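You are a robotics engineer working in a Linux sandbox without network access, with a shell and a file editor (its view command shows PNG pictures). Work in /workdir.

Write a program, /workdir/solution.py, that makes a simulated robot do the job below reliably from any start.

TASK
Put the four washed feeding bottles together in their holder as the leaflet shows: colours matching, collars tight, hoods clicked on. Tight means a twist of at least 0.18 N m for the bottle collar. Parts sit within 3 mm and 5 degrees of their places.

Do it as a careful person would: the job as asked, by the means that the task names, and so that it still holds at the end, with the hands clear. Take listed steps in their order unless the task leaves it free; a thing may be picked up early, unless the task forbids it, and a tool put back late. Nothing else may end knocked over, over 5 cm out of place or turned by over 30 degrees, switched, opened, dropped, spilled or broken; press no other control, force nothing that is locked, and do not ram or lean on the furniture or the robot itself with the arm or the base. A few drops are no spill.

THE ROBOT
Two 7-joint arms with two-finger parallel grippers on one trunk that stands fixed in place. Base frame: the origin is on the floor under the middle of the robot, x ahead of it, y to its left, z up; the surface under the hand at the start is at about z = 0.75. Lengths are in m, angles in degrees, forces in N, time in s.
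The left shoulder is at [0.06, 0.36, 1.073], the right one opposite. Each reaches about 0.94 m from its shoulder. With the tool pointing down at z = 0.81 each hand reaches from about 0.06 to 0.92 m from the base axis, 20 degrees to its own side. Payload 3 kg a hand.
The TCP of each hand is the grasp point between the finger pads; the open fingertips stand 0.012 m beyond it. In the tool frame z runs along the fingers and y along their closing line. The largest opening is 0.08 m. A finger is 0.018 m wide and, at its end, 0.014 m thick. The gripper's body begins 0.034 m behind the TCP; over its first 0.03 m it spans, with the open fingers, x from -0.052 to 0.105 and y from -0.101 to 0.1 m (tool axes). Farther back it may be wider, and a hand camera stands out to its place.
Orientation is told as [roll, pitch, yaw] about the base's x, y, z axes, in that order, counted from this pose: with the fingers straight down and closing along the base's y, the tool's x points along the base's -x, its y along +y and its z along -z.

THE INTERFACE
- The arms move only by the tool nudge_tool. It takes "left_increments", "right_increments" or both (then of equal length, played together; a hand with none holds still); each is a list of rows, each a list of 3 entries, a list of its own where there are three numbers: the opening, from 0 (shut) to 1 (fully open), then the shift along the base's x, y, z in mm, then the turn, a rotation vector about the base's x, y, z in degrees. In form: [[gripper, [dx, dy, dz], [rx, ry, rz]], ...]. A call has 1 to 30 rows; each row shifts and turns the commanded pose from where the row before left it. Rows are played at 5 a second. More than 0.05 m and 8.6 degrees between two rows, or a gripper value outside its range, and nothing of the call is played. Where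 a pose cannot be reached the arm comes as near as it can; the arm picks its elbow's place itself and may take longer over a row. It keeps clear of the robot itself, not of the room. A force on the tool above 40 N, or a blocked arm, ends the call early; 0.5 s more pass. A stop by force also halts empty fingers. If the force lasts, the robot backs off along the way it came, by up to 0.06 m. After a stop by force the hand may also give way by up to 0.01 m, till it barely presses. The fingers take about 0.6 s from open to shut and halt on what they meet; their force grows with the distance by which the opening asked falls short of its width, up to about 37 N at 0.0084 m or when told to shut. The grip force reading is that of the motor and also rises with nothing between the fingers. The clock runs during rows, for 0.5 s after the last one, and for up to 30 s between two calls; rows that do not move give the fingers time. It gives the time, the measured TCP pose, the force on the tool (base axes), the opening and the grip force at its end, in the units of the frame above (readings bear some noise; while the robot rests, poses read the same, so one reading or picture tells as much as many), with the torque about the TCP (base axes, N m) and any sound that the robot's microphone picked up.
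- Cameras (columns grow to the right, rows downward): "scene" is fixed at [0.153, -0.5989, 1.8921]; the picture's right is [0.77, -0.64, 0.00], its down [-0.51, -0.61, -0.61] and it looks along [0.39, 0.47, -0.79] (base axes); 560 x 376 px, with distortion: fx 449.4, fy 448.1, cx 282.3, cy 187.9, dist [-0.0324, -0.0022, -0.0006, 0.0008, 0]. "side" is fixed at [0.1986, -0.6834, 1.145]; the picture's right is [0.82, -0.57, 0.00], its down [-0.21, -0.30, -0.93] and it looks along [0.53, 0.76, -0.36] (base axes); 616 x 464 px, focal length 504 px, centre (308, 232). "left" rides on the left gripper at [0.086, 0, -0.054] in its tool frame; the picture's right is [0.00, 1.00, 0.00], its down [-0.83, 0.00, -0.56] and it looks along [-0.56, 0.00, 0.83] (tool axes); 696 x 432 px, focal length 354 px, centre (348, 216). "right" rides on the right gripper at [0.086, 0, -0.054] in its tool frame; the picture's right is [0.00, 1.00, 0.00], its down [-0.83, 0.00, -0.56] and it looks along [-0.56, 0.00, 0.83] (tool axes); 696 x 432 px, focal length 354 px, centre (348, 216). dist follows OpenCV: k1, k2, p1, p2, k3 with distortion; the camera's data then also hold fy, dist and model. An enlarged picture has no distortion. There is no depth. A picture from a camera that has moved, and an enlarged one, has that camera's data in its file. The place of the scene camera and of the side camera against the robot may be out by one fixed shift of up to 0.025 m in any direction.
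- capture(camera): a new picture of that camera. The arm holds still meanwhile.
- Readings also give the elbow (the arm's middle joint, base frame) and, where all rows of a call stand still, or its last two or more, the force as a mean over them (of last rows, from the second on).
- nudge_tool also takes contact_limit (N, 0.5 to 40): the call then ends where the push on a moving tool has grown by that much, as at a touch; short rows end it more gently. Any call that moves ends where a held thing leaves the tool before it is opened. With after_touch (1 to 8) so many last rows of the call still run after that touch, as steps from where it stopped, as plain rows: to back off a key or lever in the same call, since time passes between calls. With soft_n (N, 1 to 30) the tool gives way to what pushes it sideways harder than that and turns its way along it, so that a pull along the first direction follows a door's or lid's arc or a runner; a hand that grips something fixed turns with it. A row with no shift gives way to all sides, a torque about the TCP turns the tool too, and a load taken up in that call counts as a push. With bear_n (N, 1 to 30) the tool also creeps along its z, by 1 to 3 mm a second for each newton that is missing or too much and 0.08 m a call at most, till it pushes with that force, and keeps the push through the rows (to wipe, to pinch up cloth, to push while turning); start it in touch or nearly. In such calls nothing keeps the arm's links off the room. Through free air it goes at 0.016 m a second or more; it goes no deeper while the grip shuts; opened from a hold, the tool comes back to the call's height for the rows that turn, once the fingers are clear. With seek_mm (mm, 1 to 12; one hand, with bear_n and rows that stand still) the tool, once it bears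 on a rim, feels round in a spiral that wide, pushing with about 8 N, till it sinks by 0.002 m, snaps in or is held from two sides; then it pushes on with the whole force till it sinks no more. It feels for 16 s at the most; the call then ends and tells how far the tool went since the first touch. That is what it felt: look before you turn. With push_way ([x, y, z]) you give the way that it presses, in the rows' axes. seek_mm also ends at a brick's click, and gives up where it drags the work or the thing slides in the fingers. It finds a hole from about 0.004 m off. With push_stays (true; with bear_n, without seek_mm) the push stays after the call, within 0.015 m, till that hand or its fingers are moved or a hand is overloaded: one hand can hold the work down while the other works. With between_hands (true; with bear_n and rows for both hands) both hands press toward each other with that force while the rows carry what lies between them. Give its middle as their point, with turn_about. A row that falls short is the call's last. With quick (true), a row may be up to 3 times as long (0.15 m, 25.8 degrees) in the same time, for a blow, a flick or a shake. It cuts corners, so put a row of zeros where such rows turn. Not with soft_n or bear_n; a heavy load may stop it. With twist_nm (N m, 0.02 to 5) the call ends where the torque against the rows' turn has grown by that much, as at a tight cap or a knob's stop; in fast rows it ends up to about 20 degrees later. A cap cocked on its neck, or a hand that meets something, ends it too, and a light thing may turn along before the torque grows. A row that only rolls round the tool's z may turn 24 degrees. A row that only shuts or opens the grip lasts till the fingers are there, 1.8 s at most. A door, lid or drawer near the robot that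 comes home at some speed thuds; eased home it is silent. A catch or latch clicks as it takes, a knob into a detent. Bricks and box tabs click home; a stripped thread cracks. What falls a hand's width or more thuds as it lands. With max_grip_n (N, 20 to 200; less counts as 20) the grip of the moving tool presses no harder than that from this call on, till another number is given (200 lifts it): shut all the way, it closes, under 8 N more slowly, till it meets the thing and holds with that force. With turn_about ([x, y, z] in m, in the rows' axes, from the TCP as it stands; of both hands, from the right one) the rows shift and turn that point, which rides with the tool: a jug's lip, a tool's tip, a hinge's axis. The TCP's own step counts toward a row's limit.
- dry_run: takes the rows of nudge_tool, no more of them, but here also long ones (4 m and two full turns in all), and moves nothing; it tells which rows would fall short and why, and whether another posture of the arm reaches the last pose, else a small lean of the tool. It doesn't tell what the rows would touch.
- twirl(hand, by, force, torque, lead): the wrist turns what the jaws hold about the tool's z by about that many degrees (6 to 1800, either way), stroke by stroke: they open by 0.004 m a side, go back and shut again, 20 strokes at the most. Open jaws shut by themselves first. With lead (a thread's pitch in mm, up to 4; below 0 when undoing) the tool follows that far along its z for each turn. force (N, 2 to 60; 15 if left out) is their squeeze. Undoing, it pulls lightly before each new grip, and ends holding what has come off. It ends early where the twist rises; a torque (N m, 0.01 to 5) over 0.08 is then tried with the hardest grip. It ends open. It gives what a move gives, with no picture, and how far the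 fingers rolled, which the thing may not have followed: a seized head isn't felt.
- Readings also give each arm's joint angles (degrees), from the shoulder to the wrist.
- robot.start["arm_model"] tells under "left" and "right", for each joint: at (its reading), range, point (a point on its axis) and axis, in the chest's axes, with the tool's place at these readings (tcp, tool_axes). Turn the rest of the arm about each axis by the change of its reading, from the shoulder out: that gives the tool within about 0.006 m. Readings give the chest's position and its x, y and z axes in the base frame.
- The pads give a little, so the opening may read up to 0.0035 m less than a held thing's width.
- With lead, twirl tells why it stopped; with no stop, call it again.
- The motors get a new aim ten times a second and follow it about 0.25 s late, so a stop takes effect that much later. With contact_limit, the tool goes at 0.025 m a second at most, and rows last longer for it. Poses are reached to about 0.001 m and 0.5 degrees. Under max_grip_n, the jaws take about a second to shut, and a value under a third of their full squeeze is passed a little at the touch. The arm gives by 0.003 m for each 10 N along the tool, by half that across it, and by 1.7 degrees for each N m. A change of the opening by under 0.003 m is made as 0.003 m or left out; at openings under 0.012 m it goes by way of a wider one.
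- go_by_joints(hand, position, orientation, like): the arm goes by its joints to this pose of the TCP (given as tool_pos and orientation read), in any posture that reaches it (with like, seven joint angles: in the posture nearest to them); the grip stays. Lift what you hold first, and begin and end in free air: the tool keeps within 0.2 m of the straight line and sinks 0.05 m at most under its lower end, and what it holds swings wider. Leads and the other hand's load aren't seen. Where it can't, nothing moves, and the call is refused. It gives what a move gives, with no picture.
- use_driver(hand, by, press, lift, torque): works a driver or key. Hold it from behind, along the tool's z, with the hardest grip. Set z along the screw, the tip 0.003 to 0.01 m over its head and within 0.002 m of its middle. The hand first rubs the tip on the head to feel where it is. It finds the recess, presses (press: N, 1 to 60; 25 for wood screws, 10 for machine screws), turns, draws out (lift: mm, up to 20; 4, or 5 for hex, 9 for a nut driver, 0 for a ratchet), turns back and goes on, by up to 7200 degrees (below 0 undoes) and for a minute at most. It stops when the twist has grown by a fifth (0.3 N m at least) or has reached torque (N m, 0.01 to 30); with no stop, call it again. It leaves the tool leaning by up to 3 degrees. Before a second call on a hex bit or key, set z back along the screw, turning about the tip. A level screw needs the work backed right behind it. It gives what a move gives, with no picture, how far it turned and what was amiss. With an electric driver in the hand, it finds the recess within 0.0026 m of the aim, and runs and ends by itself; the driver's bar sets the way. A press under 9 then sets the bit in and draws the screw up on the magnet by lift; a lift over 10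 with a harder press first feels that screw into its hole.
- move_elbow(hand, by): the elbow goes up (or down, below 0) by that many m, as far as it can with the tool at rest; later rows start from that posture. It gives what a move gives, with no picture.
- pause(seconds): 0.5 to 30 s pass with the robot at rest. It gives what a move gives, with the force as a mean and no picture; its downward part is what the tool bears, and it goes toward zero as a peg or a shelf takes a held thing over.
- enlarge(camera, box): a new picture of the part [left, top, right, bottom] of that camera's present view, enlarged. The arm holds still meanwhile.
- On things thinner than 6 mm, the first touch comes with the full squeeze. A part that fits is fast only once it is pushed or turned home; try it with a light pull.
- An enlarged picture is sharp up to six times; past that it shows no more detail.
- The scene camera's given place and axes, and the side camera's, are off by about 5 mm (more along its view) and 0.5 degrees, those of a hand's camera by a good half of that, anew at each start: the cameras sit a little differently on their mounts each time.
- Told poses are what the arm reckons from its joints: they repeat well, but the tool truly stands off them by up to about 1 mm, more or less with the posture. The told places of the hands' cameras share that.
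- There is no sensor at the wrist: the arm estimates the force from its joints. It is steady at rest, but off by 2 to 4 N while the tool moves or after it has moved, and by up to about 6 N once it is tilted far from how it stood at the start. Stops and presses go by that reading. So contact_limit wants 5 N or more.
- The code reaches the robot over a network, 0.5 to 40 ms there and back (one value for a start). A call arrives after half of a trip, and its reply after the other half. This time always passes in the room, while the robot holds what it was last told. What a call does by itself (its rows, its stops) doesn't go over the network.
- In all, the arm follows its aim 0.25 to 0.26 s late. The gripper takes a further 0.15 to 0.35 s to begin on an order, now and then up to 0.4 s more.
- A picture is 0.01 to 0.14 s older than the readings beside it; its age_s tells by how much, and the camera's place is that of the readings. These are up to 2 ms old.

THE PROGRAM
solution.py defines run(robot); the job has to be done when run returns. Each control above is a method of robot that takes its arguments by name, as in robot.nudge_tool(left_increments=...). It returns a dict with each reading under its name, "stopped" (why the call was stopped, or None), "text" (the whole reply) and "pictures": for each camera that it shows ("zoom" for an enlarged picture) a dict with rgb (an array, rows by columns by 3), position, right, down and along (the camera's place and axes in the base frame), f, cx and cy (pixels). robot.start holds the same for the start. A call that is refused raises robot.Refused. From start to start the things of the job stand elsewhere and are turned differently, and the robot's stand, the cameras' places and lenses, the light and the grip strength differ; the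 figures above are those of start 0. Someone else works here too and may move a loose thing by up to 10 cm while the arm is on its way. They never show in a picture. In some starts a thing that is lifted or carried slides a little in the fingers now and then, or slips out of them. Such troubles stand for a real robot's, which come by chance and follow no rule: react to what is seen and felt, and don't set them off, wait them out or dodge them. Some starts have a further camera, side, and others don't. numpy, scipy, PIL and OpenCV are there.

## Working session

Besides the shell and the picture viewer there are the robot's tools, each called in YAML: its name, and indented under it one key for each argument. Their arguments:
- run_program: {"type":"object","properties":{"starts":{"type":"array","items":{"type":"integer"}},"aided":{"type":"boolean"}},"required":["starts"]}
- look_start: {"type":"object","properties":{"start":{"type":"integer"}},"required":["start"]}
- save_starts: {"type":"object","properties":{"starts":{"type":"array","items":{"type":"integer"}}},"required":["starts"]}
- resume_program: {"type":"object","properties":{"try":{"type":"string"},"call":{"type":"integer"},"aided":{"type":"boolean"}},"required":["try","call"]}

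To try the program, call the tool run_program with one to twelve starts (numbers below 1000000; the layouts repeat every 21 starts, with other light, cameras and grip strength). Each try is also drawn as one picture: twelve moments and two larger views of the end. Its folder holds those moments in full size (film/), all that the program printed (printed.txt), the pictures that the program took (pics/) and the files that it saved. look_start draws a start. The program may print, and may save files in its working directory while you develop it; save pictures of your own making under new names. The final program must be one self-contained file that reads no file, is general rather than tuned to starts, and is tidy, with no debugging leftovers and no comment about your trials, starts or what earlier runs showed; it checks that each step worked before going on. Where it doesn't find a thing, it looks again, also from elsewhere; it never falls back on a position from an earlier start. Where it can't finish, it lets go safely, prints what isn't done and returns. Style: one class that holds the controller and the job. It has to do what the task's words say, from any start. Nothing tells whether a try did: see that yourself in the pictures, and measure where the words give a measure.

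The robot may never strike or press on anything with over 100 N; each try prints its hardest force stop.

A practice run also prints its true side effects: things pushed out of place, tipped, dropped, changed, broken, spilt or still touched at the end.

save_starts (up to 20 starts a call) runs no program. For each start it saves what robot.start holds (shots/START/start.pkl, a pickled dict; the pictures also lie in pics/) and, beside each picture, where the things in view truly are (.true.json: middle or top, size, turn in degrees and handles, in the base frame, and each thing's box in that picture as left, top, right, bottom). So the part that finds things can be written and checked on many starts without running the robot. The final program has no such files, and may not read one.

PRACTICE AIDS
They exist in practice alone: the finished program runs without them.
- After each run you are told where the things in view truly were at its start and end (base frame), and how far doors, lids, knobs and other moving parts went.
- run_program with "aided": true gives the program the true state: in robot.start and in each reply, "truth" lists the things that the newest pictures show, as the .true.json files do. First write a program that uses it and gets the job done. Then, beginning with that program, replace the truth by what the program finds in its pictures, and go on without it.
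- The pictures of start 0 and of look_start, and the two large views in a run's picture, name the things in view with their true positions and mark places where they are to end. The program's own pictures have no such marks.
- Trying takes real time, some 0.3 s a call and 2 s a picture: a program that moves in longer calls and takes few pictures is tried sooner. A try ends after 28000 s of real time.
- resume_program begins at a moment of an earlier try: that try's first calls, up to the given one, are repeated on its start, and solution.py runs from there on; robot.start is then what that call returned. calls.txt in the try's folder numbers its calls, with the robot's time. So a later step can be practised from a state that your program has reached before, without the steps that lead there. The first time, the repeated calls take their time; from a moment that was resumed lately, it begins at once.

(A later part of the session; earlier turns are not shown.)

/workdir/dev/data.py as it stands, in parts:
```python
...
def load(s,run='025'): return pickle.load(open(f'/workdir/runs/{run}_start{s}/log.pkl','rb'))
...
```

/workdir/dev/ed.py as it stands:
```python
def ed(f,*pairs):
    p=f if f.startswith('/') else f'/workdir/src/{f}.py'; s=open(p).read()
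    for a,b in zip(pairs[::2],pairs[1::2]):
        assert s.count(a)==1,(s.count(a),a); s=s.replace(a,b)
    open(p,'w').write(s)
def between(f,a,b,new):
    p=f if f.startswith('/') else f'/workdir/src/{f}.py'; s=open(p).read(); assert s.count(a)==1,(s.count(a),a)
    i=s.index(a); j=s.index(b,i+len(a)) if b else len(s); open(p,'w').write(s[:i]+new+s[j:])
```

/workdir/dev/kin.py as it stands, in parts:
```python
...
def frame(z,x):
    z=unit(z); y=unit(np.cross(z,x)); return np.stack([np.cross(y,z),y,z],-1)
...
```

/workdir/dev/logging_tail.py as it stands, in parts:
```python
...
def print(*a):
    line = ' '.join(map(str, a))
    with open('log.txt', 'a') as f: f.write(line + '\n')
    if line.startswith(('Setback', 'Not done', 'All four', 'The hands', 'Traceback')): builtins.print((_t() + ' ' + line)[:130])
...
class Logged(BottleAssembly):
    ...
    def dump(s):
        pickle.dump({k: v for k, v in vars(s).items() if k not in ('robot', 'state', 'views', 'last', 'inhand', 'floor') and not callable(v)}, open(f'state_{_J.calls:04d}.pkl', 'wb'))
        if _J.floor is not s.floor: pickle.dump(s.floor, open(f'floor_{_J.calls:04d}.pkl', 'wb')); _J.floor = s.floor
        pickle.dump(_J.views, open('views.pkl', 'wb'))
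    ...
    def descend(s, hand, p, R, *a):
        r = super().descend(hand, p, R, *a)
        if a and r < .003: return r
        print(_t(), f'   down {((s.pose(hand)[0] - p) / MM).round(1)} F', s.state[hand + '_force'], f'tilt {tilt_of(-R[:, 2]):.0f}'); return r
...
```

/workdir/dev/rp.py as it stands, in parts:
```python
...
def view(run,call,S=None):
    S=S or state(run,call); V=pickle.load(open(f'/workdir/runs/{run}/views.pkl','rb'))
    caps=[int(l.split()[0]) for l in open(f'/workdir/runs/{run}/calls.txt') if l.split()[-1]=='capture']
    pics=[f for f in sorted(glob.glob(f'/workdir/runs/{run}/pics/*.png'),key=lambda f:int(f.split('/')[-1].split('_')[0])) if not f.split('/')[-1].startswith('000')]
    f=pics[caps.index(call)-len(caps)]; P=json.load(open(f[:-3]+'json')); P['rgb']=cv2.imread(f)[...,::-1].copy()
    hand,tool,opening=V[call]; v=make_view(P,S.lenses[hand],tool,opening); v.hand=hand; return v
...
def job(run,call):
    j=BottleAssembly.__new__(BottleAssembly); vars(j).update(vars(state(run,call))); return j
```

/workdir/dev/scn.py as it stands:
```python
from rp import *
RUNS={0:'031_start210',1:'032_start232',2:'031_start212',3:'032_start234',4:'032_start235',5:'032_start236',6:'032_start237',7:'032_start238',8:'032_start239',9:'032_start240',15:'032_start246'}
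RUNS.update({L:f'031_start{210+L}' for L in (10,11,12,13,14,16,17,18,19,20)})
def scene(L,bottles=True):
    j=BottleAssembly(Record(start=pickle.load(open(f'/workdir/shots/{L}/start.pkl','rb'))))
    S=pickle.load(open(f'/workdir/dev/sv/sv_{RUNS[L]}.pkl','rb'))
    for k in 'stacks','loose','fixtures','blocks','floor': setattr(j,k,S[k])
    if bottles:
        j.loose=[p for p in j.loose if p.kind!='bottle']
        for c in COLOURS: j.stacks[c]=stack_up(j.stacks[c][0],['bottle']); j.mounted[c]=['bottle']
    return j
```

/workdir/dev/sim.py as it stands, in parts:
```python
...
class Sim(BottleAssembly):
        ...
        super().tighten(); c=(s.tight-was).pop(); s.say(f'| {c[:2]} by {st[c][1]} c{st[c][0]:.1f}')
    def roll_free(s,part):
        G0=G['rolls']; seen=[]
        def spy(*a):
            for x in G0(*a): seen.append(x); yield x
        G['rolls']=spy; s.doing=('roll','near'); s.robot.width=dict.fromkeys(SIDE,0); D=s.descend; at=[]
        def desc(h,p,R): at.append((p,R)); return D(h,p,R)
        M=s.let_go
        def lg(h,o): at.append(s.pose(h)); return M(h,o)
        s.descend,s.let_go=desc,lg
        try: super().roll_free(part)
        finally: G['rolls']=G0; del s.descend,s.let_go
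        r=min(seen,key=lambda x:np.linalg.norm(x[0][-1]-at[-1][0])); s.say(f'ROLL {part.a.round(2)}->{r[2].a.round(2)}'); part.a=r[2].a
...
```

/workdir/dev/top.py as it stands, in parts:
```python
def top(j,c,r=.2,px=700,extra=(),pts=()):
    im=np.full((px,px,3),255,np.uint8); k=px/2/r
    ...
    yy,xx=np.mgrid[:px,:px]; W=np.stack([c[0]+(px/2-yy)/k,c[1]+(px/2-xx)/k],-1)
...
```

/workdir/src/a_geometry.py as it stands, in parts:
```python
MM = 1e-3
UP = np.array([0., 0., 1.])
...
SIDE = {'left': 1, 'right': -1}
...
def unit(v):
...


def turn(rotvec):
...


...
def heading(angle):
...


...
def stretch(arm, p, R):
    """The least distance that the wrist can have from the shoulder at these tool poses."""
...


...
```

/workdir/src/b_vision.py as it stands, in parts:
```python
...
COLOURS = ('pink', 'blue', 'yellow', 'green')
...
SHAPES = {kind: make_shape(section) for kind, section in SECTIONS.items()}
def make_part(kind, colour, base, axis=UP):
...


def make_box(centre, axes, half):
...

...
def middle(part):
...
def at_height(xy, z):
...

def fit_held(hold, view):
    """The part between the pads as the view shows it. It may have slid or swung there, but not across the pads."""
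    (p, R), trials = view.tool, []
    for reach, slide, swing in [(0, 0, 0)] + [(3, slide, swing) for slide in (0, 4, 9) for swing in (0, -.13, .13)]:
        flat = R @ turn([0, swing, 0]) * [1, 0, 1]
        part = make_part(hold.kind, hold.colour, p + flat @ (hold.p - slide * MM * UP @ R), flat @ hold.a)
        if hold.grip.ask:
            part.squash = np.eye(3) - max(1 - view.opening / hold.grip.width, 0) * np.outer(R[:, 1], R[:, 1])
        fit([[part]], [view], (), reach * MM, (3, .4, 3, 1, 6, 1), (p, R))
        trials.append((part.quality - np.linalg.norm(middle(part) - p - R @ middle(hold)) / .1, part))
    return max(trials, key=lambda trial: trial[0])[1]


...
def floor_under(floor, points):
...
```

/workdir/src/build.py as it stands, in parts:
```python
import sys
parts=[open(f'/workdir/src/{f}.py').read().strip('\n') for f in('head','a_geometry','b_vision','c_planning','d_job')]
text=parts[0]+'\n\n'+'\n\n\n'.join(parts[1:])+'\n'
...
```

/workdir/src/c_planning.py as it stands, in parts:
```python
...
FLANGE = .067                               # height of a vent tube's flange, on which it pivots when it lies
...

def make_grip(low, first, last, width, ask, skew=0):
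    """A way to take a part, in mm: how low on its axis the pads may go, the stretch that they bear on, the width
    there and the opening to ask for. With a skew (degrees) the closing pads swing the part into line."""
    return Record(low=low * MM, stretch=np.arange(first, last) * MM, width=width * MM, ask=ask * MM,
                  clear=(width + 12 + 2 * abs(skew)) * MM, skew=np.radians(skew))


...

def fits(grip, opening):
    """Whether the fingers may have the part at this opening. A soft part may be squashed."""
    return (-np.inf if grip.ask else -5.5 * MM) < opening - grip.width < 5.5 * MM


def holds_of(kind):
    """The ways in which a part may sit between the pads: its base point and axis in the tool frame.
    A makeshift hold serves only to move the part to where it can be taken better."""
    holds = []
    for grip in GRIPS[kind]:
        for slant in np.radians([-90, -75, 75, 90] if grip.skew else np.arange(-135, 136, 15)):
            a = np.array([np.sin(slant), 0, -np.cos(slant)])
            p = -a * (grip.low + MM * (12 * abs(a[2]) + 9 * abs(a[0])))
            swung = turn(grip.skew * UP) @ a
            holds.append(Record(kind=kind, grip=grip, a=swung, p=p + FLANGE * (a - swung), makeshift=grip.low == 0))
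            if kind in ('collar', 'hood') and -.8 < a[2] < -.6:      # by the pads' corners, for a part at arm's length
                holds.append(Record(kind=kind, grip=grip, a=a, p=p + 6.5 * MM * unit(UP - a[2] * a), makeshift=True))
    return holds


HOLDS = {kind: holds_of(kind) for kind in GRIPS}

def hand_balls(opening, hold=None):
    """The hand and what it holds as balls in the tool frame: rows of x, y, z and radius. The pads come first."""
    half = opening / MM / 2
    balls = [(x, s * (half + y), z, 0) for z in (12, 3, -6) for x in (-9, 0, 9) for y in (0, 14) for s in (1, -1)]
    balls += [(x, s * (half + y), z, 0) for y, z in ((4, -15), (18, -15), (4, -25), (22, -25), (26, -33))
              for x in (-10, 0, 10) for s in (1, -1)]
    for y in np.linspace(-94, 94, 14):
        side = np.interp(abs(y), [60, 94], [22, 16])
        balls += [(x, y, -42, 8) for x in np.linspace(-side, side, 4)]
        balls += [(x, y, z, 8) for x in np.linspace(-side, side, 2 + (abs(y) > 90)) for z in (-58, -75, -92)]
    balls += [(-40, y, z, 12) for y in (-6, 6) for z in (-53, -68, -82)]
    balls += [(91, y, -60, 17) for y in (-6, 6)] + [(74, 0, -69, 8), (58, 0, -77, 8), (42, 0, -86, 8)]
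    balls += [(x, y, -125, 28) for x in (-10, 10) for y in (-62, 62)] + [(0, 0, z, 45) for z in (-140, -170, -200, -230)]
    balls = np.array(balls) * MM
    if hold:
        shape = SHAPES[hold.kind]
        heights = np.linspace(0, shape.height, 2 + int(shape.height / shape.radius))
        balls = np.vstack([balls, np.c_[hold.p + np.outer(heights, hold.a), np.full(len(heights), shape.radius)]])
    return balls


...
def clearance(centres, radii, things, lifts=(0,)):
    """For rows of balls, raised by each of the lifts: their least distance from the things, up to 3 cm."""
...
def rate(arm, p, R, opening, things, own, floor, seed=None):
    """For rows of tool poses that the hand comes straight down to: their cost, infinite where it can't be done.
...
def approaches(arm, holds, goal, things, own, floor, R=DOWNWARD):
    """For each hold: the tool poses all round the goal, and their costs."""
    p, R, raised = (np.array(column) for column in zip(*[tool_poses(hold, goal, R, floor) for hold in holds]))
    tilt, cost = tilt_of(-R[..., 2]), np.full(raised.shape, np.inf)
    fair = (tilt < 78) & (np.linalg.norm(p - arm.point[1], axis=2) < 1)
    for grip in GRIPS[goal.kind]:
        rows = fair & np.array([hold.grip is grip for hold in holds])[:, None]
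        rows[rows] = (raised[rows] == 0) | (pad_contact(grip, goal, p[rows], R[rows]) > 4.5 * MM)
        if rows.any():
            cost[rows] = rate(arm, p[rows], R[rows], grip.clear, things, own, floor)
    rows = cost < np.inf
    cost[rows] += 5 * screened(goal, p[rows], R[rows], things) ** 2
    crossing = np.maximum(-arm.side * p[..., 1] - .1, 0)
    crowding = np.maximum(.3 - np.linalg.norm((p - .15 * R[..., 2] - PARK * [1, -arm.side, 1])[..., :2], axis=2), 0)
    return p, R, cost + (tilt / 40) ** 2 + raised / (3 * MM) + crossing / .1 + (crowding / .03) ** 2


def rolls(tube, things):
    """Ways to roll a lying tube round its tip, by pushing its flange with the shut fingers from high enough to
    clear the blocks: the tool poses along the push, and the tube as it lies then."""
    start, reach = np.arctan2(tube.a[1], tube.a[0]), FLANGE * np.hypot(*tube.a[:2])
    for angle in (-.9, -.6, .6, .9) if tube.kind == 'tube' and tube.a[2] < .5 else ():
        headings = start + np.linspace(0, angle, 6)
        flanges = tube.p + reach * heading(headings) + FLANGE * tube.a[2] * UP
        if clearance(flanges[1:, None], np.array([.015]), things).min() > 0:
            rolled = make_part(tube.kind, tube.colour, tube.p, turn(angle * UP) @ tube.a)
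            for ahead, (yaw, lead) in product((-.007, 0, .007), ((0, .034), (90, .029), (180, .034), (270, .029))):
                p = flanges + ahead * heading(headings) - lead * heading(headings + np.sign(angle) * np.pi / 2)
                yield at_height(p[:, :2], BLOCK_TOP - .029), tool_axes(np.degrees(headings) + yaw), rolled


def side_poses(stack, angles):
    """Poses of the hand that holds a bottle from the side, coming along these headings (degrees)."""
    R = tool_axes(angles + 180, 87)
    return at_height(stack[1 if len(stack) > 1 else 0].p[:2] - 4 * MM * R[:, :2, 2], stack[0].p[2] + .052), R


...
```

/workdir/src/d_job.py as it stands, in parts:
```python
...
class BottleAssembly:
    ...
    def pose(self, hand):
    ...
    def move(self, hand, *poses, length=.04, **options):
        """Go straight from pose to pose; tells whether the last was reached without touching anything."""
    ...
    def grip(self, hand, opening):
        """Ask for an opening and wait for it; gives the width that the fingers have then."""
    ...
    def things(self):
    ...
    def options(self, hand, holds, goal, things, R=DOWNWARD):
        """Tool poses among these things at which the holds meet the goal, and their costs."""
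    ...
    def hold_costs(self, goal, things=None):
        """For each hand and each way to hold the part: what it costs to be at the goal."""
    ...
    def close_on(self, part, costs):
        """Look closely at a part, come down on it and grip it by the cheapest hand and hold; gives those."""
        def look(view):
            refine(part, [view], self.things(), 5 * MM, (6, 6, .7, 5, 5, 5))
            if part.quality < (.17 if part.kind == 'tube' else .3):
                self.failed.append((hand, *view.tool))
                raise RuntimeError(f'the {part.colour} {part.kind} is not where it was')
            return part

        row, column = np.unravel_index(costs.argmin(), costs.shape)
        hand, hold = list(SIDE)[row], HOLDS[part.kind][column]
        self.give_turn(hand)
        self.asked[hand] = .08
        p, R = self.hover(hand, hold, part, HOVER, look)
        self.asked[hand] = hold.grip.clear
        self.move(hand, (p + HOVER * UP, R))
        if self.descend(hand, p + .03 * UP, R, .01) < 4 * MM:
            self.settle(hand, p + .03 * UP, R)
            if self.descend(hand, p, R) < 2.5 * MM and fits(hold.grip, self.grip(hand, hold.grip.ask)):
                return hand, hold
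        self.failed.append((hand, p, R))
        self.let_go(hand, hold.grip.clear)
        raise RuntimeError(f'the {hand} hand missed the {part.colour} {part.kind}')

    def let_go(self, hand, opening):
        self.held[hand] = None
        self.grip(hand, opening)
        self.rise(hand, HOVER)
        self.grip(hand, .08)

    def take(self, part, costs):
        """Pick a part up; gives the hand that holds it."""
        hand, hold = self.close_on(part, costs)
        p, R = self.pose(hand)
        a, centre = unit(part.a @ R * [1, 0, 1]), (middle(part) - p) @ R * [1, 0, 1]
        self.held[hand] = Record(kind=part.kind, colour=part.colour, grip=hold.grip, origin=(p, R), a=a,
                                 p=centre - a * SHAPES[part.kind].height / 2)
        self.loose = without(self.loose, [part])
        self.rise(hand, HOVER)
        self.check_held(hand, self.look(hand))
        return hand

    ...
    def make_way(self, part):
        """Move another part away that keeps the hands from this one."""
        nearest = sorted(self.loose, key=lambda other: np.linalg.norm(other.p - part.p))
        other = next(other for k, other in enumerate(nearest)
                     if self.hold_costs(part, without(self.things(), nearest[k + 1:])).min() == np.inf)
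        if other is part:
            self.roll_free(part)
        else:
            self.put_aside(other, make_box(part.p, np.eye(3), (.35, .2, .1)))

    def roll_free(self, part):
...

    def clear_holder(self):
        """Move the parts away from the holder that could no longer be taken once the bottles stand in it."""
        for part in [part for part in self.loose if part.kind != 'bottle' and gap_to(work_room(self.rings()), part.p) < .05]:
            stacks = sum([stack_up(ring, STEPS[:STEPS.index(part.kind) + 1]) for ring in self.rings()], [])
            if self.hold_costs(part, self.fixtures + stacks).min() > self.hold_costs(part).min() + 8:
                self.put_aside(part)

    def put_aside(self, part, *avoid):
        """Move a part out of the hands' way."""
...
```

View /tmp/a.png

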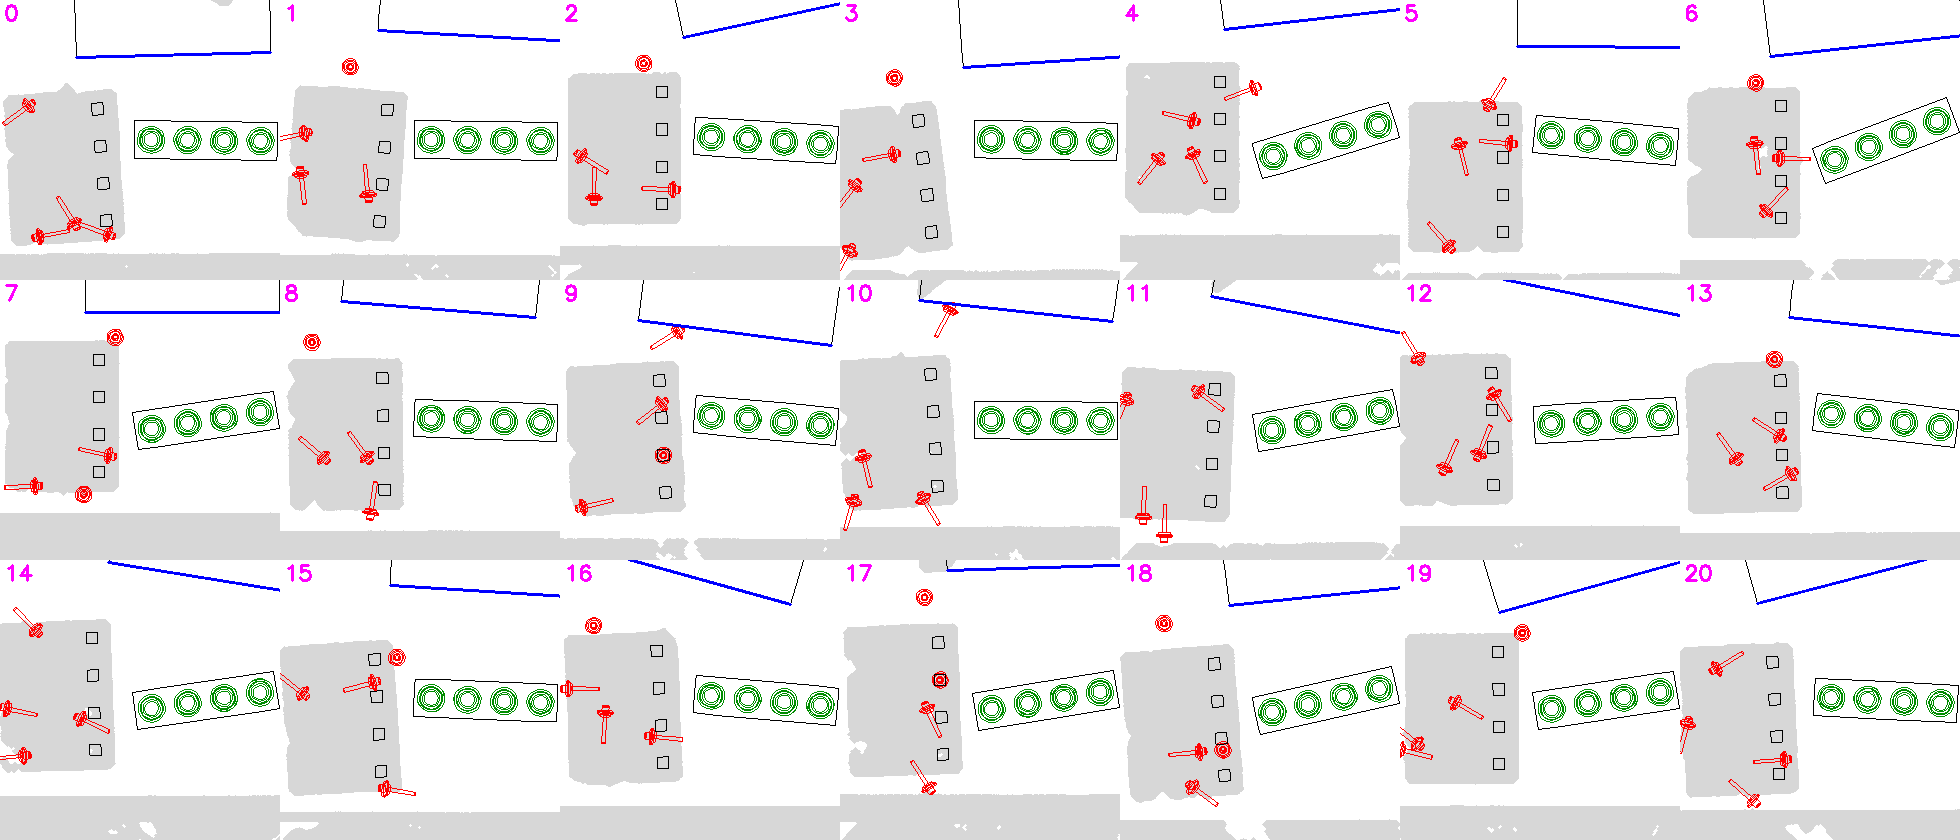

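```bash
cd /workdir && ./py - <<'EOF'
exec(open('/workdir/dev/ed.py').read())
between('c_planning','def make_grip(','def fits(','''def make_grip(low, first, last, width, ask, skew=None):
    """A way to take a part, in mm: how low on its axis the pads may go, the stretch that they bear on, the width
    there and the opening to ask for. With a skew (degrees) the closing pads swing a tube into line."""
    swing = 2 * abs(np.sin(np.radians(skew or 0))) * (FLANGE - low * MM)
    return Record(low=low * MM, stretch=np.arange(first, last) * MM, width=width * MM, ask=ask * MM,
                  clear=(width + 12) * MM + swing, skew=np.radians(skew or 0), makeshift=skew is not None)


GRIPS = {'ring': [make_grip(5, 0, 24, 58.6, 0)],
         'bottle': [make_grip(low, 10, 87, 50, 0) for low in (74, 24)],
         'tube': [make_grip(71, 69, 81, 15, 0), make_grip(28, 0, 60, 8, 0),
                  *[make_grip(low, 0, 60, 8, 0, skew) for low in (0, 22, 38) for skew in (0, 12, -12, 24, -24)]],
         'teat': [make_grip(4.6, 3, 17, 25, 21.5)],
         'collar': [make_grip(2.5, 0, 13, 49.2, 0)],
         'hood': [make_grip(8, 0, 27, 48.6, 46.5)]}


''')
ed('c_planning','''np.radians([-90, -75, 75, 90] if grip.skew else np.arange(-135, 136, 15))''','''np.radians(np.r_[-113:-59:9, 59:114:9] if grip.makeshift else np.r_[-135:136:15])''','makeshift=grip.low == 0','makeshift=grip.makeshift')
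EOF
cat > dev/_t.py <<'EOF'
from scn import *
import time
print(len(HOLDS['tube']))
for run,call in ('037_start324',470),('037_start328',560):
    j=job(run,call); t=[p for p in j.loose if p.kind=='tube'][0]; t0=time.time()
    c=j.hold_costs(t); print(time.time()-t0,np.sort(c,None)[:8])
for L in 6,9,12:
    j=scene(L)
    for t in j.loose:
        if t.kind=='tube' and t.a[2]<.9:
            t0=time.time(); c=j.hold_costs(t); h=HOLDS['tube'][c.min(0).argmin()];print(L,round(time.time()-t0,1),np.sort(c,None)[:6].round(1),h.grip.low,np.degrees(h.grip.skew).round())
EOF
./py dev/_t.py
```

```text
233
1.086482048034668 [7.9894    inf    inf    inf    inf    inf    inf    inf]
1.554375171661377 [11.4575     inf     inf     inf     inf     inf     inf     inf]
6 1.9 [ 5.4  6.   7.  20.  35.7 46.5] 0.07100000000000001 0.0
6 1.9 [2.  2.6 4.1 4.4 5.1 5.3] 0.07100000000000001 0.0
6 1.6 [inf inf inf inf inf inf] 0.07100000000000001 0.0
9 1.9 [inf inf inf inf inf inf] 0.07100000000000001 0.0
9 2.8 [1.2 1.2 1.2 1.3 1.3 1.4] 0.038 24.0
9 1.3 [ 8.4 12.5 14.3 14.5  inf  inf] 0.038 12.0
12 2.0 [1.1 1.1 1.1 1.2 1.2 1.2] 0.022 -24.0
12 2.1 [1.6 1.8 1.8 1.9 2.3 2.5] 0.07100000000000001 0.0
12 1.9 [6.7 inf inf inf inf inf] 0.07100000000000001 0.0
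12 2.2 [inf inf inf inf inf inf] 0.07100000000000001 0.0
```

```bash
cd /workdir && cat > dev/hard.py <<'EOF'
from scn import *
import time
def anyhold(j,t,things):
    H=HOLDS['tube']
    for hs in H[:38],H[38:]:
        for hand in SIDE:
            c=j.options(hand,hs,t,things)[2].min()
            if c<np.inf: return c
    return np.inf
def lying(j,mid,ang):
    h=heading(np.float64(ang)); tip=mid-h*.04; fl=tip+h*.066
    zt=floor_under(j.floor,tip)+.004; zf=floor_under(j.floor,fl)+.0171
    s=(zf-zt)/.067; return make_part('tube','white',at_height(tip[:2],zt),h*np.sqrt(1-s*s)+UP*s)
if __name__=='__main__':
  seed=int(sys.argv[1]); rs=np.random.default_rng(seed); out=[]; n=0; t0=time.time()
  while time.time()-t0<520:
    L=int(rs.integers(21)); j=scene(L); j.loose=[p for p in j.loose if p.kind!='tube']; things=j.things()
    c=np.mean([b.p for b in j.blocks],0)
    for _ in range(8):
        mid=c*[1,1,0]+[np.clip(rs.normal(0,.14),-.2,.33),rs.uniform(-.07,.24),0]; t=lying(j,mid,rs.uniform(0,6.283))
        C=t.p+np.outer([0,.015,.03,.045,.066,.076],t.a); r=np.array([4,4,4,4,16,8])*MM
        if clearance(C[None],r,things)[0]<0: continue
        n+=1
        if anyhold(j,t,things)==np.inf: out.append((L,t))
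  print(n,len(out)); pickle.dump((n,out),open(f'/tmp/hard{seed}.pkl','wb'))
EOF
(./py dev/hard.py 1 & ./py dev/hard.py 2; wait)
```

```text
1674 82
1715 79
```

```bash
cd /workdir && cat > dev/hard2.py <<'EOF'
from hard import *
exec(open('/workdir/dev/top.py').read())
seed=int(sys.argv[1]); n,out=pickle.load(open(f'/tmp/hard{seed}.pkl','rb')); left=[]
for L,t in out:
    j=scene(L); j.loose=[p for p in j.loose if p.kind!='tube']; things=j.things(); ok=False; seen={}; feas=0
    for p,R,rolled in rolls(t,things):
        if id(rolled) in seen: continue
        if any(rate(j.arms[h],p,R,0,things,[],j.floor).max()<np.inf for h in SIDE):
            seen[id(rolled)]=rolled; feas+=1
            if anyhold(j,rolled,things)<np.inf: ok=True; break
    if not ok: left.append((L,t,feas))
print(len(out),len(left)); pickle.dump(left,open(f'/tmp/left{seed}.pkl','wb'))
EOF
(./py dev/hard2.py 1 & ./py dev/hard2.py 2; wait); cat > dev/_t.py <<'EOF'
from hard import *
exec(open('/workdir/dev/top.py').read())
left=sum([pickle.load(open(f'/tmp/left{s}.pkl','rb')) for s in (1,2)],[]); ims=[]
for L,t,f in left[:40]:
    j=scene(L); j.loose=[t]; im=top(j,middle(t),.13,200); cv2.putText(im,f'{L} r{f} x{t.p[0]:.2f}',(4,16),0,.5,(255,0,255),1); cv2.rectangle(im,(0,0),(199,199),(0,0,0)); ims.append(im)
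ims+=[ims[0]*0]*(-len(ims)%8)
cv2.imwrite('/tmp/a.png',np.vstack([np.hstack(ims[i:i+8]) for i in range(0,len(ims),8)])[...,::-1])
EOF
./py dev/_t.py
```

```text
79 70
82 78
```

View /tmp/a.png

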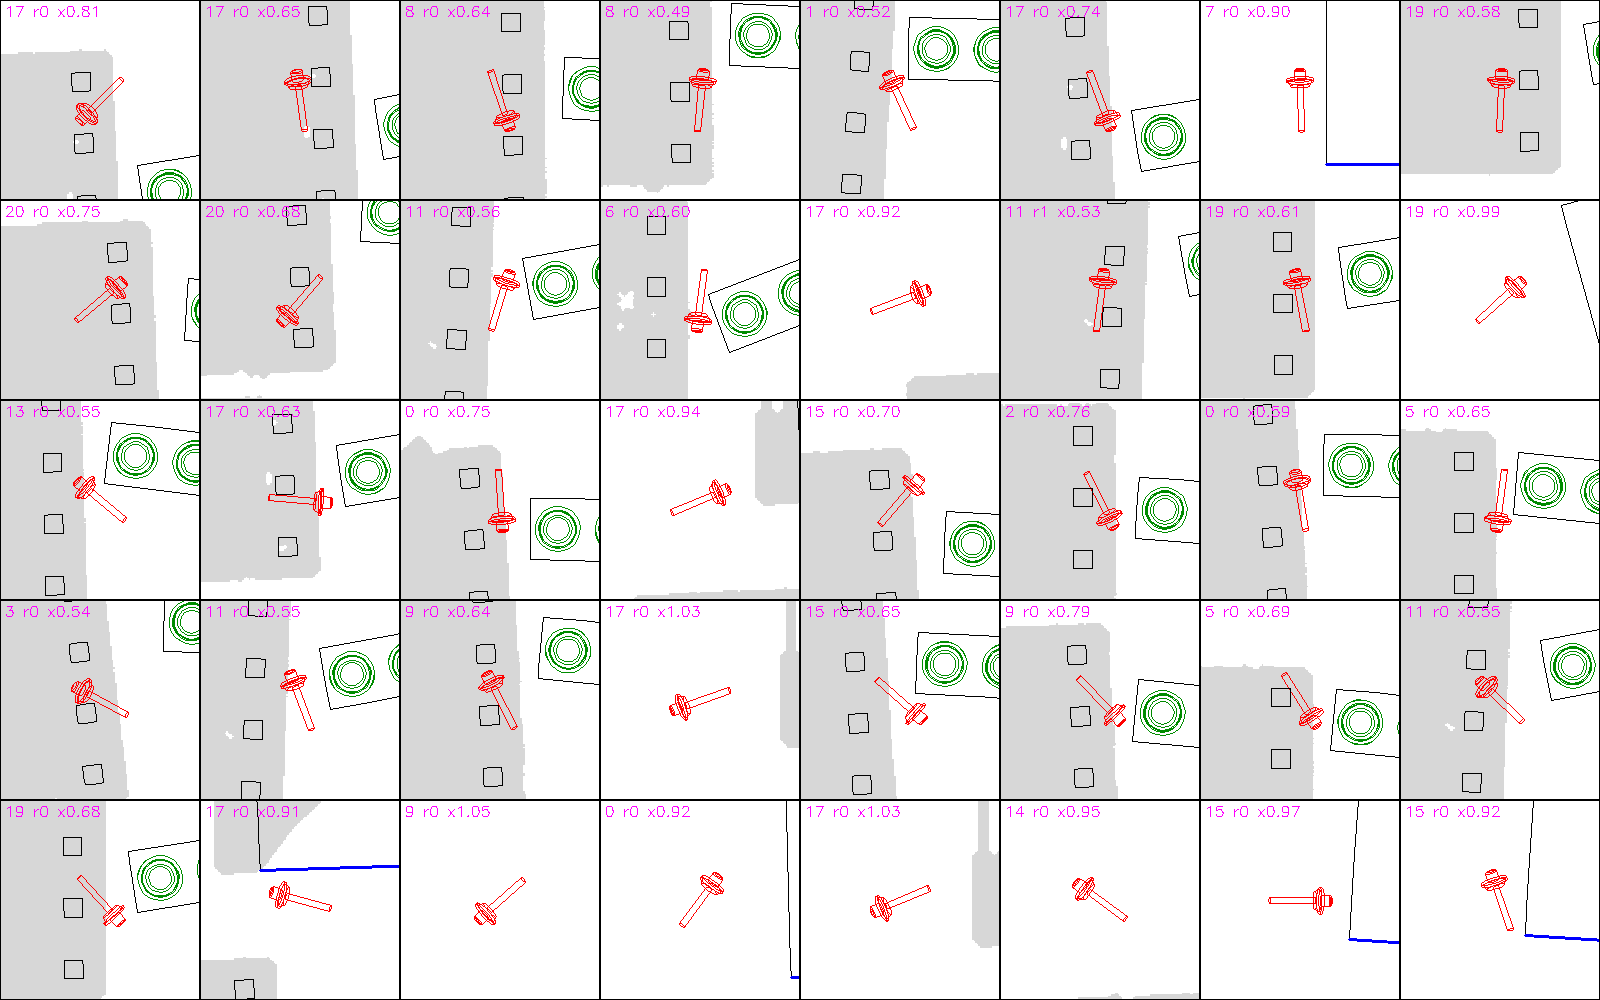

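```bash
cd /workdir && cat > dev/hard3.py <<'EOF'
from hard import *
seed=int(sys.argv[1]); n,out=pickle.load(open(f'/tmp/hard{seed}.pkl','rb')); res=[]
grip=make_grip(0,60,69,9,0,0); GRIPS['tube'].append(grip)
def H(lean,skew,depth):
    hs=[]
    for s in 1,-1:
        a=turn(np.radians(skew)*UP)@np.array([0,s*np.cos(np.radians(lean)),-np.sin(np.radians(lean))])
        hs.append(Record(kind='tube',grip=grip,a=a,p=UP*(.012+depth)-a*.0645))
    return hs
V=[(0,0,.0085),(6,0,.0098),(12,0,.011),(0,20,.0085),(0,-20,.0085),(12,20,.011),(12,-20,.011)]
for L,t in out:
    j=scene(L); j.loose=[p for p in j.loose if p.kind!='tube']; r=[]
    for bott in 1,0:
        if not bott:
            for c in COLOURS: j.stacks[c]=j.stacks[c][:1]
        things=j.things()
        r.append([min(j.options(h,H(*v),t,things)[2].min() for h in SIDE) for v in V]+[anyhold(j,t,things) if not bott else np.inf])
    res.append((L,t,np.array(r)))
pickle.dump(res,open(f'/tmp/res{seed}.pkl','wb'))
EOF
(./py dev/hard3.py 1 & ./py dev/hard3.py 2; wait); cat > dev/_t.py <<'EOF'
from hard import *
exec(open('/workdir/dev/top.py').read())
res=sum([pickle.load(open(f'/tmp/res{s}.pkl','rb')) for s in (1,2)],[]); ims=[]
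res=[r for r in res if r[1].p[0]<.9]
A=np.array([r[2] for r in res])<np.inf; print(len(res),A.sum(0),A.any(2).sum(0),A[:,:,[0,7]].any(2).sum(0),A[:,:,[0,1,2,7]].any(2).sum(0),A[:,:,[0,3,4,7]].any(2).sum(0))
for (L,t,f),a in zip(res,A):
    if a[1].any(): continue
    j=scene(L); j.loose=[t]; im=top(j,middle(t),.13,200); cv2.putText(im,f'{L} x{t.p[0]:.2f}',(4,16),0,.5,(255,0,255),1); cv2.rectangle(im,(0,0),(199,199),(0,0,0)); ims.append(im)
ims=ims[:40]; ims+=[ims[0]*0]*(-len(ims)%8)
cv2.imwrite('/tmp/a.png',np.vstack([np.hstack(ims[i:i+8]) for i in range(0,len(ims),8)])[...,::-1])
EOF
./py dev/_t.py
```

```text
116 [[ 47  52  61  46  43  55  59   0]
 [ 83  92  97  87  84  95 100  43]] [ 97 115] [47 98] [ 78 112] [ 66 107]
```

View /tmp/a.png

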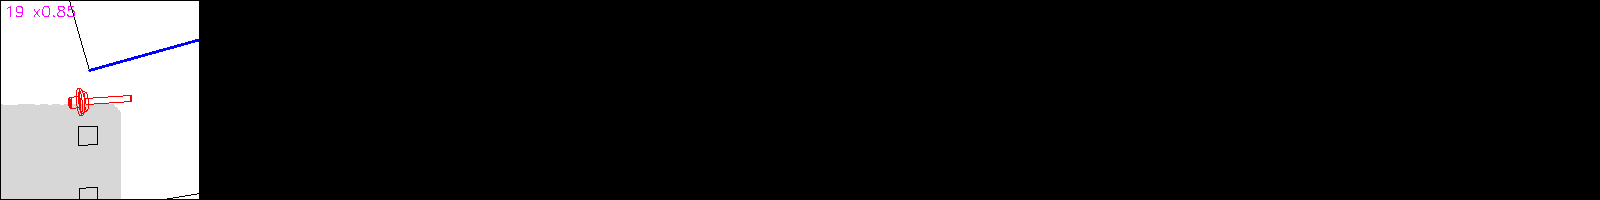

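```bash
cd /workdir && cp -r src /tmp/src_before_pinch && ./py - <<'EOF'
exec(open('/workdir/dev/ed.py').read())
between('c_planning','def make_grip(','def fits(','''def make_grip(low, first, last, width, ask, spare=12):
    """A way to take a part, in mm: how low on its axis the pads may go, the stretch that they bear on, the width
    there, the opening to ask for, and how much wider the fingers open on their way."""
    return Record(low=low * MM, stretch=np.arange(first, last) * MM, width=width * MM, ask=ask * MM, clear=(width + spare) * MM)


KNOB, STEM, PINCH = make_grip(71, 69, 81, 15, 0), make_grip(28, 0, 60, 8, 0), make_grip(60, 60, 70, 9, 0, 16)
GRIPS = {'ring': [make_grip(5, 0, 24, 58.6, 0)],
         'bottle': [make_grip(low, 10, 87, 50, 0) for low in (74, 24)],
         'tube': [KNOB, STEM],
         'teat': [make_grip(4.6, 3, 17, 25, 21.5)],
         'collar': [make_grip(2.5, 0, 13, 49.2, 0)],
         'hood': [make_grip(8, 0, 27, 48.6, 46.5)]}


''')
between('c_planning','def holds_of(','def hand_balls(','''def make_hold(kind, grip, slant):
    """A way in which a part may sit between the pads: its base point and axis in the tool frame."""
    a = np.array([np.sin(np.radians(slant)), 0, -np.cos(np.radians(slant))])
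    return Record(kind=kind, grip=grip, a=a, p=-a * (grip.low + MM * (12 * abs(a[2]) + 9 * abs(a[0]))), makeshift=False)


def makeshift_holds(kind):
    """Holds that serve only to move a part to where it can be taken better."""
    if kind in ('collar', 'hood'):          # by the pads' corners, for a part at arm's length
        for slant in -45, 45:
            hold = make_hold(kind, GRIPS[kind][0], slant)
            yield hold.grip, hold.p + 6.5 * MM * unit(UP - hold.a[2] * hold.a), hold.a
    if kind == 'tube':                      # by its stem or the faces of its flange; the closing pads swing it into line
        for low, skew in product((0, 22, 38), np.radians([0, 12, -12, 24, -24])):
            grip = make_grip(low, 0, 60, 8, 0, 12 + 2 * abs(np.sin(skew)) * (FLANGE / MM - low))
            for hold in [make_hold(kind, grip, slant) for slant in np.r_[-113:-59:9, 59:114:9]]:
                a = turn(skew * UP) @ hold.a
                yield grip, hold.p + FLANGE * (hold.a - a), a
        for lean, yaw in product(np.radians([0, 6, 12]), np.radians([70, 90, 110, -70, -90, -110])):
            a = heading(yaw) * np.cos(lean) - UP * np.sin(lean)
            yield PINCH, UP * (.0205 + .013 * np.sin(lean)) - a * PINCH.stretch.mean(), a


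HOLDS = {kind: [make_hold(kind, grip, slant) for grip in grips for slant in range(-135, 136, 15)]
         + [Record(kind=kind, grip=grip, p=p, a=a, makeshift=True) for grip, p, a in makeshift_holds(kind)]
         for kind, grips in GRIPS.items()}


''')
between('c_planning','def rolls(','def side_poses(','')
ed('c_planning','''    for grip in GRIPS[goal.kind]:
        rows = fair &''','''    for grip in {id(hold.grip): hold.grip for hold in holds}.values():
        rows = fair &''',
'''    crossing = np.maximum(''','''    cost += [[2 * hold.makeshift + 2 * (hold.grip is PINCH)] for hold in holds]
    crossing = np.maximum(''')
ed('b_vision','''def fit_held(hold, view):''','''def squared(grip, p, a):
    """A part's base point and axis in the tool frame, once the pads have closed on it."""
    on, a = p + grip.stretch.mean() * a, unit(a * ([0, 1, 0] if abs(a[1]) > .75 else [1, 0, 1]))
    return on * [1, 0, 1] - grip.stretch.mean() * a, a


def fit_held(hold, view):''',
'''    (p, R), trials = view.tool, []
''','''    (p, R), (base, a), trials = view.tool, squared(hold.grip, hold.p, hold.a), []
''',
'''        flat = R @ turn([0, swing, 0]) * [1, 0, 1]
        part = make_part(hold.kind, hold.colour, p + flat @ (hold.p - slide * MM * UP @ R), flat @ hold.a)
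''','''        swung = R @ turn([0, swing, 0])
        part = make_part(hold.kind, hold.colour, p + swung @ (base - slide * MM * R[2] * [1, 0, 1]), swung @ a)
''')
ed('d_job','''        a, centre = unit(part.a @ R * [1, 0, 1]), (middle(part) - p) @ R * [1, 0, 1]
        self.held[hand] = Record(kind=part.kind, colour=part.colour, grip=hold.grip, origin=(p, R), a=a,
                                 p=centre - a * SHAPES[part.kind].height / 2)
''','''        base, a = squared(hold.grip, (part.p - p) @ R, part.a @ R)
        self.held[hand] = Record(**vars(hold) | dict(colour=part.colour, origin=(p, R), p=base, a=a))
''',
'''        if other is part:
            self.roll_free(part)
        else:
            self.put_aside(other, make_box(part.p, np.eye(3), (.35, .2, .1)))
''','''        if other is part:
            raise RuntimeError(f'the {part.colour} {part.kind} is out of reach')
        self.put_aside(other, make_box(part.p, np.eye(3), (.35, .2, .1)))
''',
'''            if self.descend(hand, p, R) < 2.5 * MM and fits(hold.grip, self.grip(hand, hold.grip.ask)):
                return hand, hold
''','''            if self.descend(hand, p, R) < 2.5 * MM:
                if hold.grip is KNOB and part.a[2] < .5:
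                    self.slide_home(hand, part)
                if fits(hold.grip, self.grip(hand, hold.grip.ask)):
                    return hand, hold
''',
'''    def let_go(self, hand, opening):''','''    def slide_home(self, hand, tube):
        """Push the loose fingers along the knob of a lying tube, till they have met its flange and moved it a little."""
        self.grip(hand, KNOB.width + 5 * MM)
        (p, R), way = self.pose(hand), -unit(tube.a * [1, 1, 0])
        self.move(hand, (p + 7 * MM * way, R), length=2 * MM, contact_limit=7)
        tube.p = tube.p + way * max((self.pose(hand)[0] - p) @ way - 2 * MM, 0)

    def let_go(self, hand, opening):''')
between('d_job','    def roll_free(','    def clear_holder(','')
EOF
grep -n "skew\|rolls\|roll_free" src/*.py dev/sim.py dev/logging_tail.py; cat > dev/_t.py <<'EOF'
from scn import *
import time
print(len(HOLDS['tube']))
def desc(c):
    out=[]
    for k in np.argsort(c.min(0))[:4]:
        h=HOLDS['tube'][k]; out.append(f"{c.min(0)[k]:.1f}:{'P' if h.grip is PINCH else int(h.grip.low*1e3)}{h.a.round(2)}")
    k=[i for i,h in enumerate(HOLDS['tube']) if h.grip is PINCH]; return ' '.join(out)+f' pinch {c[:,k].min():.1f}'
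for run,call in ('037_start324',470),('037_start328',560):
    j=job(run,call); t=[p for p in j.loose if p.kind=='tube'][0]; t0=time.time()
    c=j.hold_costs(t); print(time.time()-t0,desc(c))
for L in 6,9,12:
  for b in True,False:
    j=scene(L,b)
    for t in j.loose:
        if t.kind=='tube' and t.a[2]<.9:
            t0=time.time(); c=j.hold_costs(t); print(L,b,round(time.time()-t0,1),desc(c))
EOF
./py dev/_t.py
```

```text
src/b_vision.py:339:    """For each of these base points, the likeliest part of this kind and colour that rests there, straight or askew."""
src/c_planning.py:44:        for low, skew in product((0, 22, 38), np.radians([0, 12, -12, 24, -24])):
src/c_planning.py:45:            grip = make_grip(low, 0, 60, 8, 0, 12 + 2 * abs(np.sin(skew)) * (FLANGE / MM - low))
src/c_planning.py:47:                a = turn(skew * UP) @ hold.a
dev/sim.py:96:    def roll_free(s,part):
dev/sim.py:97:        G0=G['rolls']; seen=[]
dev/sim.py:100:        G['rolls']=spy; s.doing=('roll','near'); s.robot.width=dict.fromkeys(SIDE,0); D=s.descend; at=[]
dev/sim.py:105:        try: super().roll_free(part)
dev/sim.py:106:        finally: G['rolls']=G0; del s.descend,s.let_go
251
1.3696620464324951 6.7:P[0.34 0.94 0.  ] 7.1:P[-0.34 -0.94 -0.  ] 10.0:38[-0.97 -0.21  0.09] inf:71[-0.71  0.    0.71] pinch 6.7
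1.95412278175354 13.5:38[ 0.91  0.41 -0.07] inf:71[-0.71  0.    0.71] inf:71[-0.97  0.    0.26] inf:71[-0.87  0.    0.5 ] pinch inf
6 True 2.2 5.4:71[ 0.97  0.   -0.26] 5.9:P[ 0.33 -0.92 -0.21] 6.0:71[ 1.  0. -0.] 6.5:P[ 0.   -0.98 -0.21] pinch 5.9
6 True 2.5 2.0:71[-0.87  0.   -0.5 ] 2.6:71[-0.97  0.   -0.26] 4.1:71[-1.  0. -0.] 5.3:28[-0.97  0.   -0.26] pinch 5.7
6 True 2.0 inf:71[-0.71  0.    0.71] inf:71[-0.87  0.    0.5 ] inf:71[-0.97  0.    0.26] inf:71[-1.  0. -0.] pinch inf
6 False 2.3 6.5:P[-0.33  0.92 -0.21] 9.3:P[ 0.    0.98 -0.21] inf:71[-0.71  0.    0.71] inf:71[-0.87  0.    0.5 ] pinch 6.5
6 False 2.4 10.5:P[ 0.33 -0.92 -0.21] inf:71[-0.71  0.    0.71] inf:71[-0.97  0.    0.26] inf:71[-0.87  0.    0.5 ] pinch 10.5
6 False 2.7 6.3:P[ 0.34  0.93 -0.1 ] 6.3:P[ 0.33  0.92 -0.21] 6.4:P[ 0.    0.99 -0.1 ] 6.7:P[ 0.    0.98 -0.21] pinch 6.3
9 True 2.5 5.9:P[ 0.33  0.92 -0.21] 6.1:P[ 0.34  0.93 -0.1 ] 6.4:P[0.34 0.94 0.  ] 7.3:P[ 0.    0.98 -0.21] pinch 5.9
9 True 3.3 1.5:71[ 0.97  0.   -0.26] 1.6:71[ 1.  0. -0.] 1.6:71[-0.97  0.   -0.26] 1.7:71[ 0.87  0.   -0.5 ] pinch 5.7
9 True 1.3 6.8:P[0.34 0.94 0.  ] 7.3:P[-0.34 -0.94 -0.  ] 10.4:38[-0.97 -0.21  0.09] 11.0:P[ 0.34  0.93 -0.1 ] pinch 6.8
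9 False 2.7 5.9:P[ 0.33  0.92 -0.21] 6.1:P[ 0.34  0.93 -0.1 ] 6.4:P[0.34 0.94 0.  ] 7.3:P[ 0.    0.98 -0.21] pinch 5.9
9 False 2.6 1.7:71[ 0.97  0.   -0.26] 1.7:71[ 0.87  0.   -0.5 ] 1.8:71[-0.87  0.   -0.5 ] 1.9:71[ 1.  0. -0.] pinch 6.1
9 False 1.4 6.8:P[0.34 0.94 0.  ] 7.3:P[-0.34 -0.94 -0.  ] 10.4:38[-0.97 -0.21  0.09] 11.0:P[ 0.34  0.93 -0.1 ] pinch 6.8
12 True 2.1 1.5:71[ 0.97  0.   -0.26] 1.5:71[-0.87  0.   -0.5 ] 1.5:71[ 0.87  0.   -0.5 ] 1.6:28[-0.97  0.   -0.26] pinch 5.7
12 True 2.6 1.6:71[ 0.97  0.   -0.26] 1.8:71[ 0.87  0.   -0.5 ] 1.9:71[ 1.  0. -0.] 2.3:71[ 0.71  0.   -0.71] pinch 5.7
12 True 2.3 5.7:P[ 0.33 -0.92 -0.21] 6.0:P[ 0.34 -0.93 -0.1 ] 6.2:P[ 0.34 -0.94 -0.  ] 6.3:P[-0.33  0.92 -0.21] pinch 5.7
12 True 2.5 7.1:P[-0.33  0.92 -0.21] 8.9:P[0. 1. 0.] inf:71[-0.71  0.    0.71] inf:71[-0.87  0.    0.5 ] pinch 7.1
12 False 2.2 1.5:71[ 0.97  0.   -0.26] 1.5:71[-0.87  0.   -0.5 ] 1.5:71[ 0.87  0.   -0.5 ] 1.6:28[-0.97  0.   -0.26] pinch 5.7
12 False 2.2 inf:71[-0.71  0.    0.71] inf:71[-0.87  0.    0.5 ] inf:71[-0.97  0.    0.26] inf:71[-1.  0. -0.] pinch inf
12 False 2.4 5.9:P[ 0.33 -0.92 -0.21] 6.5:P[-0.33  0.92 -0.21] inf:71[-0.71  0.    0.71] inf:71[-0.87  0.    0.5 ] pinch 5.9
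12 False 2.5 6.8:P[-0.34  0.93 -0.1 ] 7.0:P[-0.34  0.94  0.  ] 7.1:P[-0.33  0.92 -0.21] 7.6:P[0. 1. 0.] pinch 6.8
```

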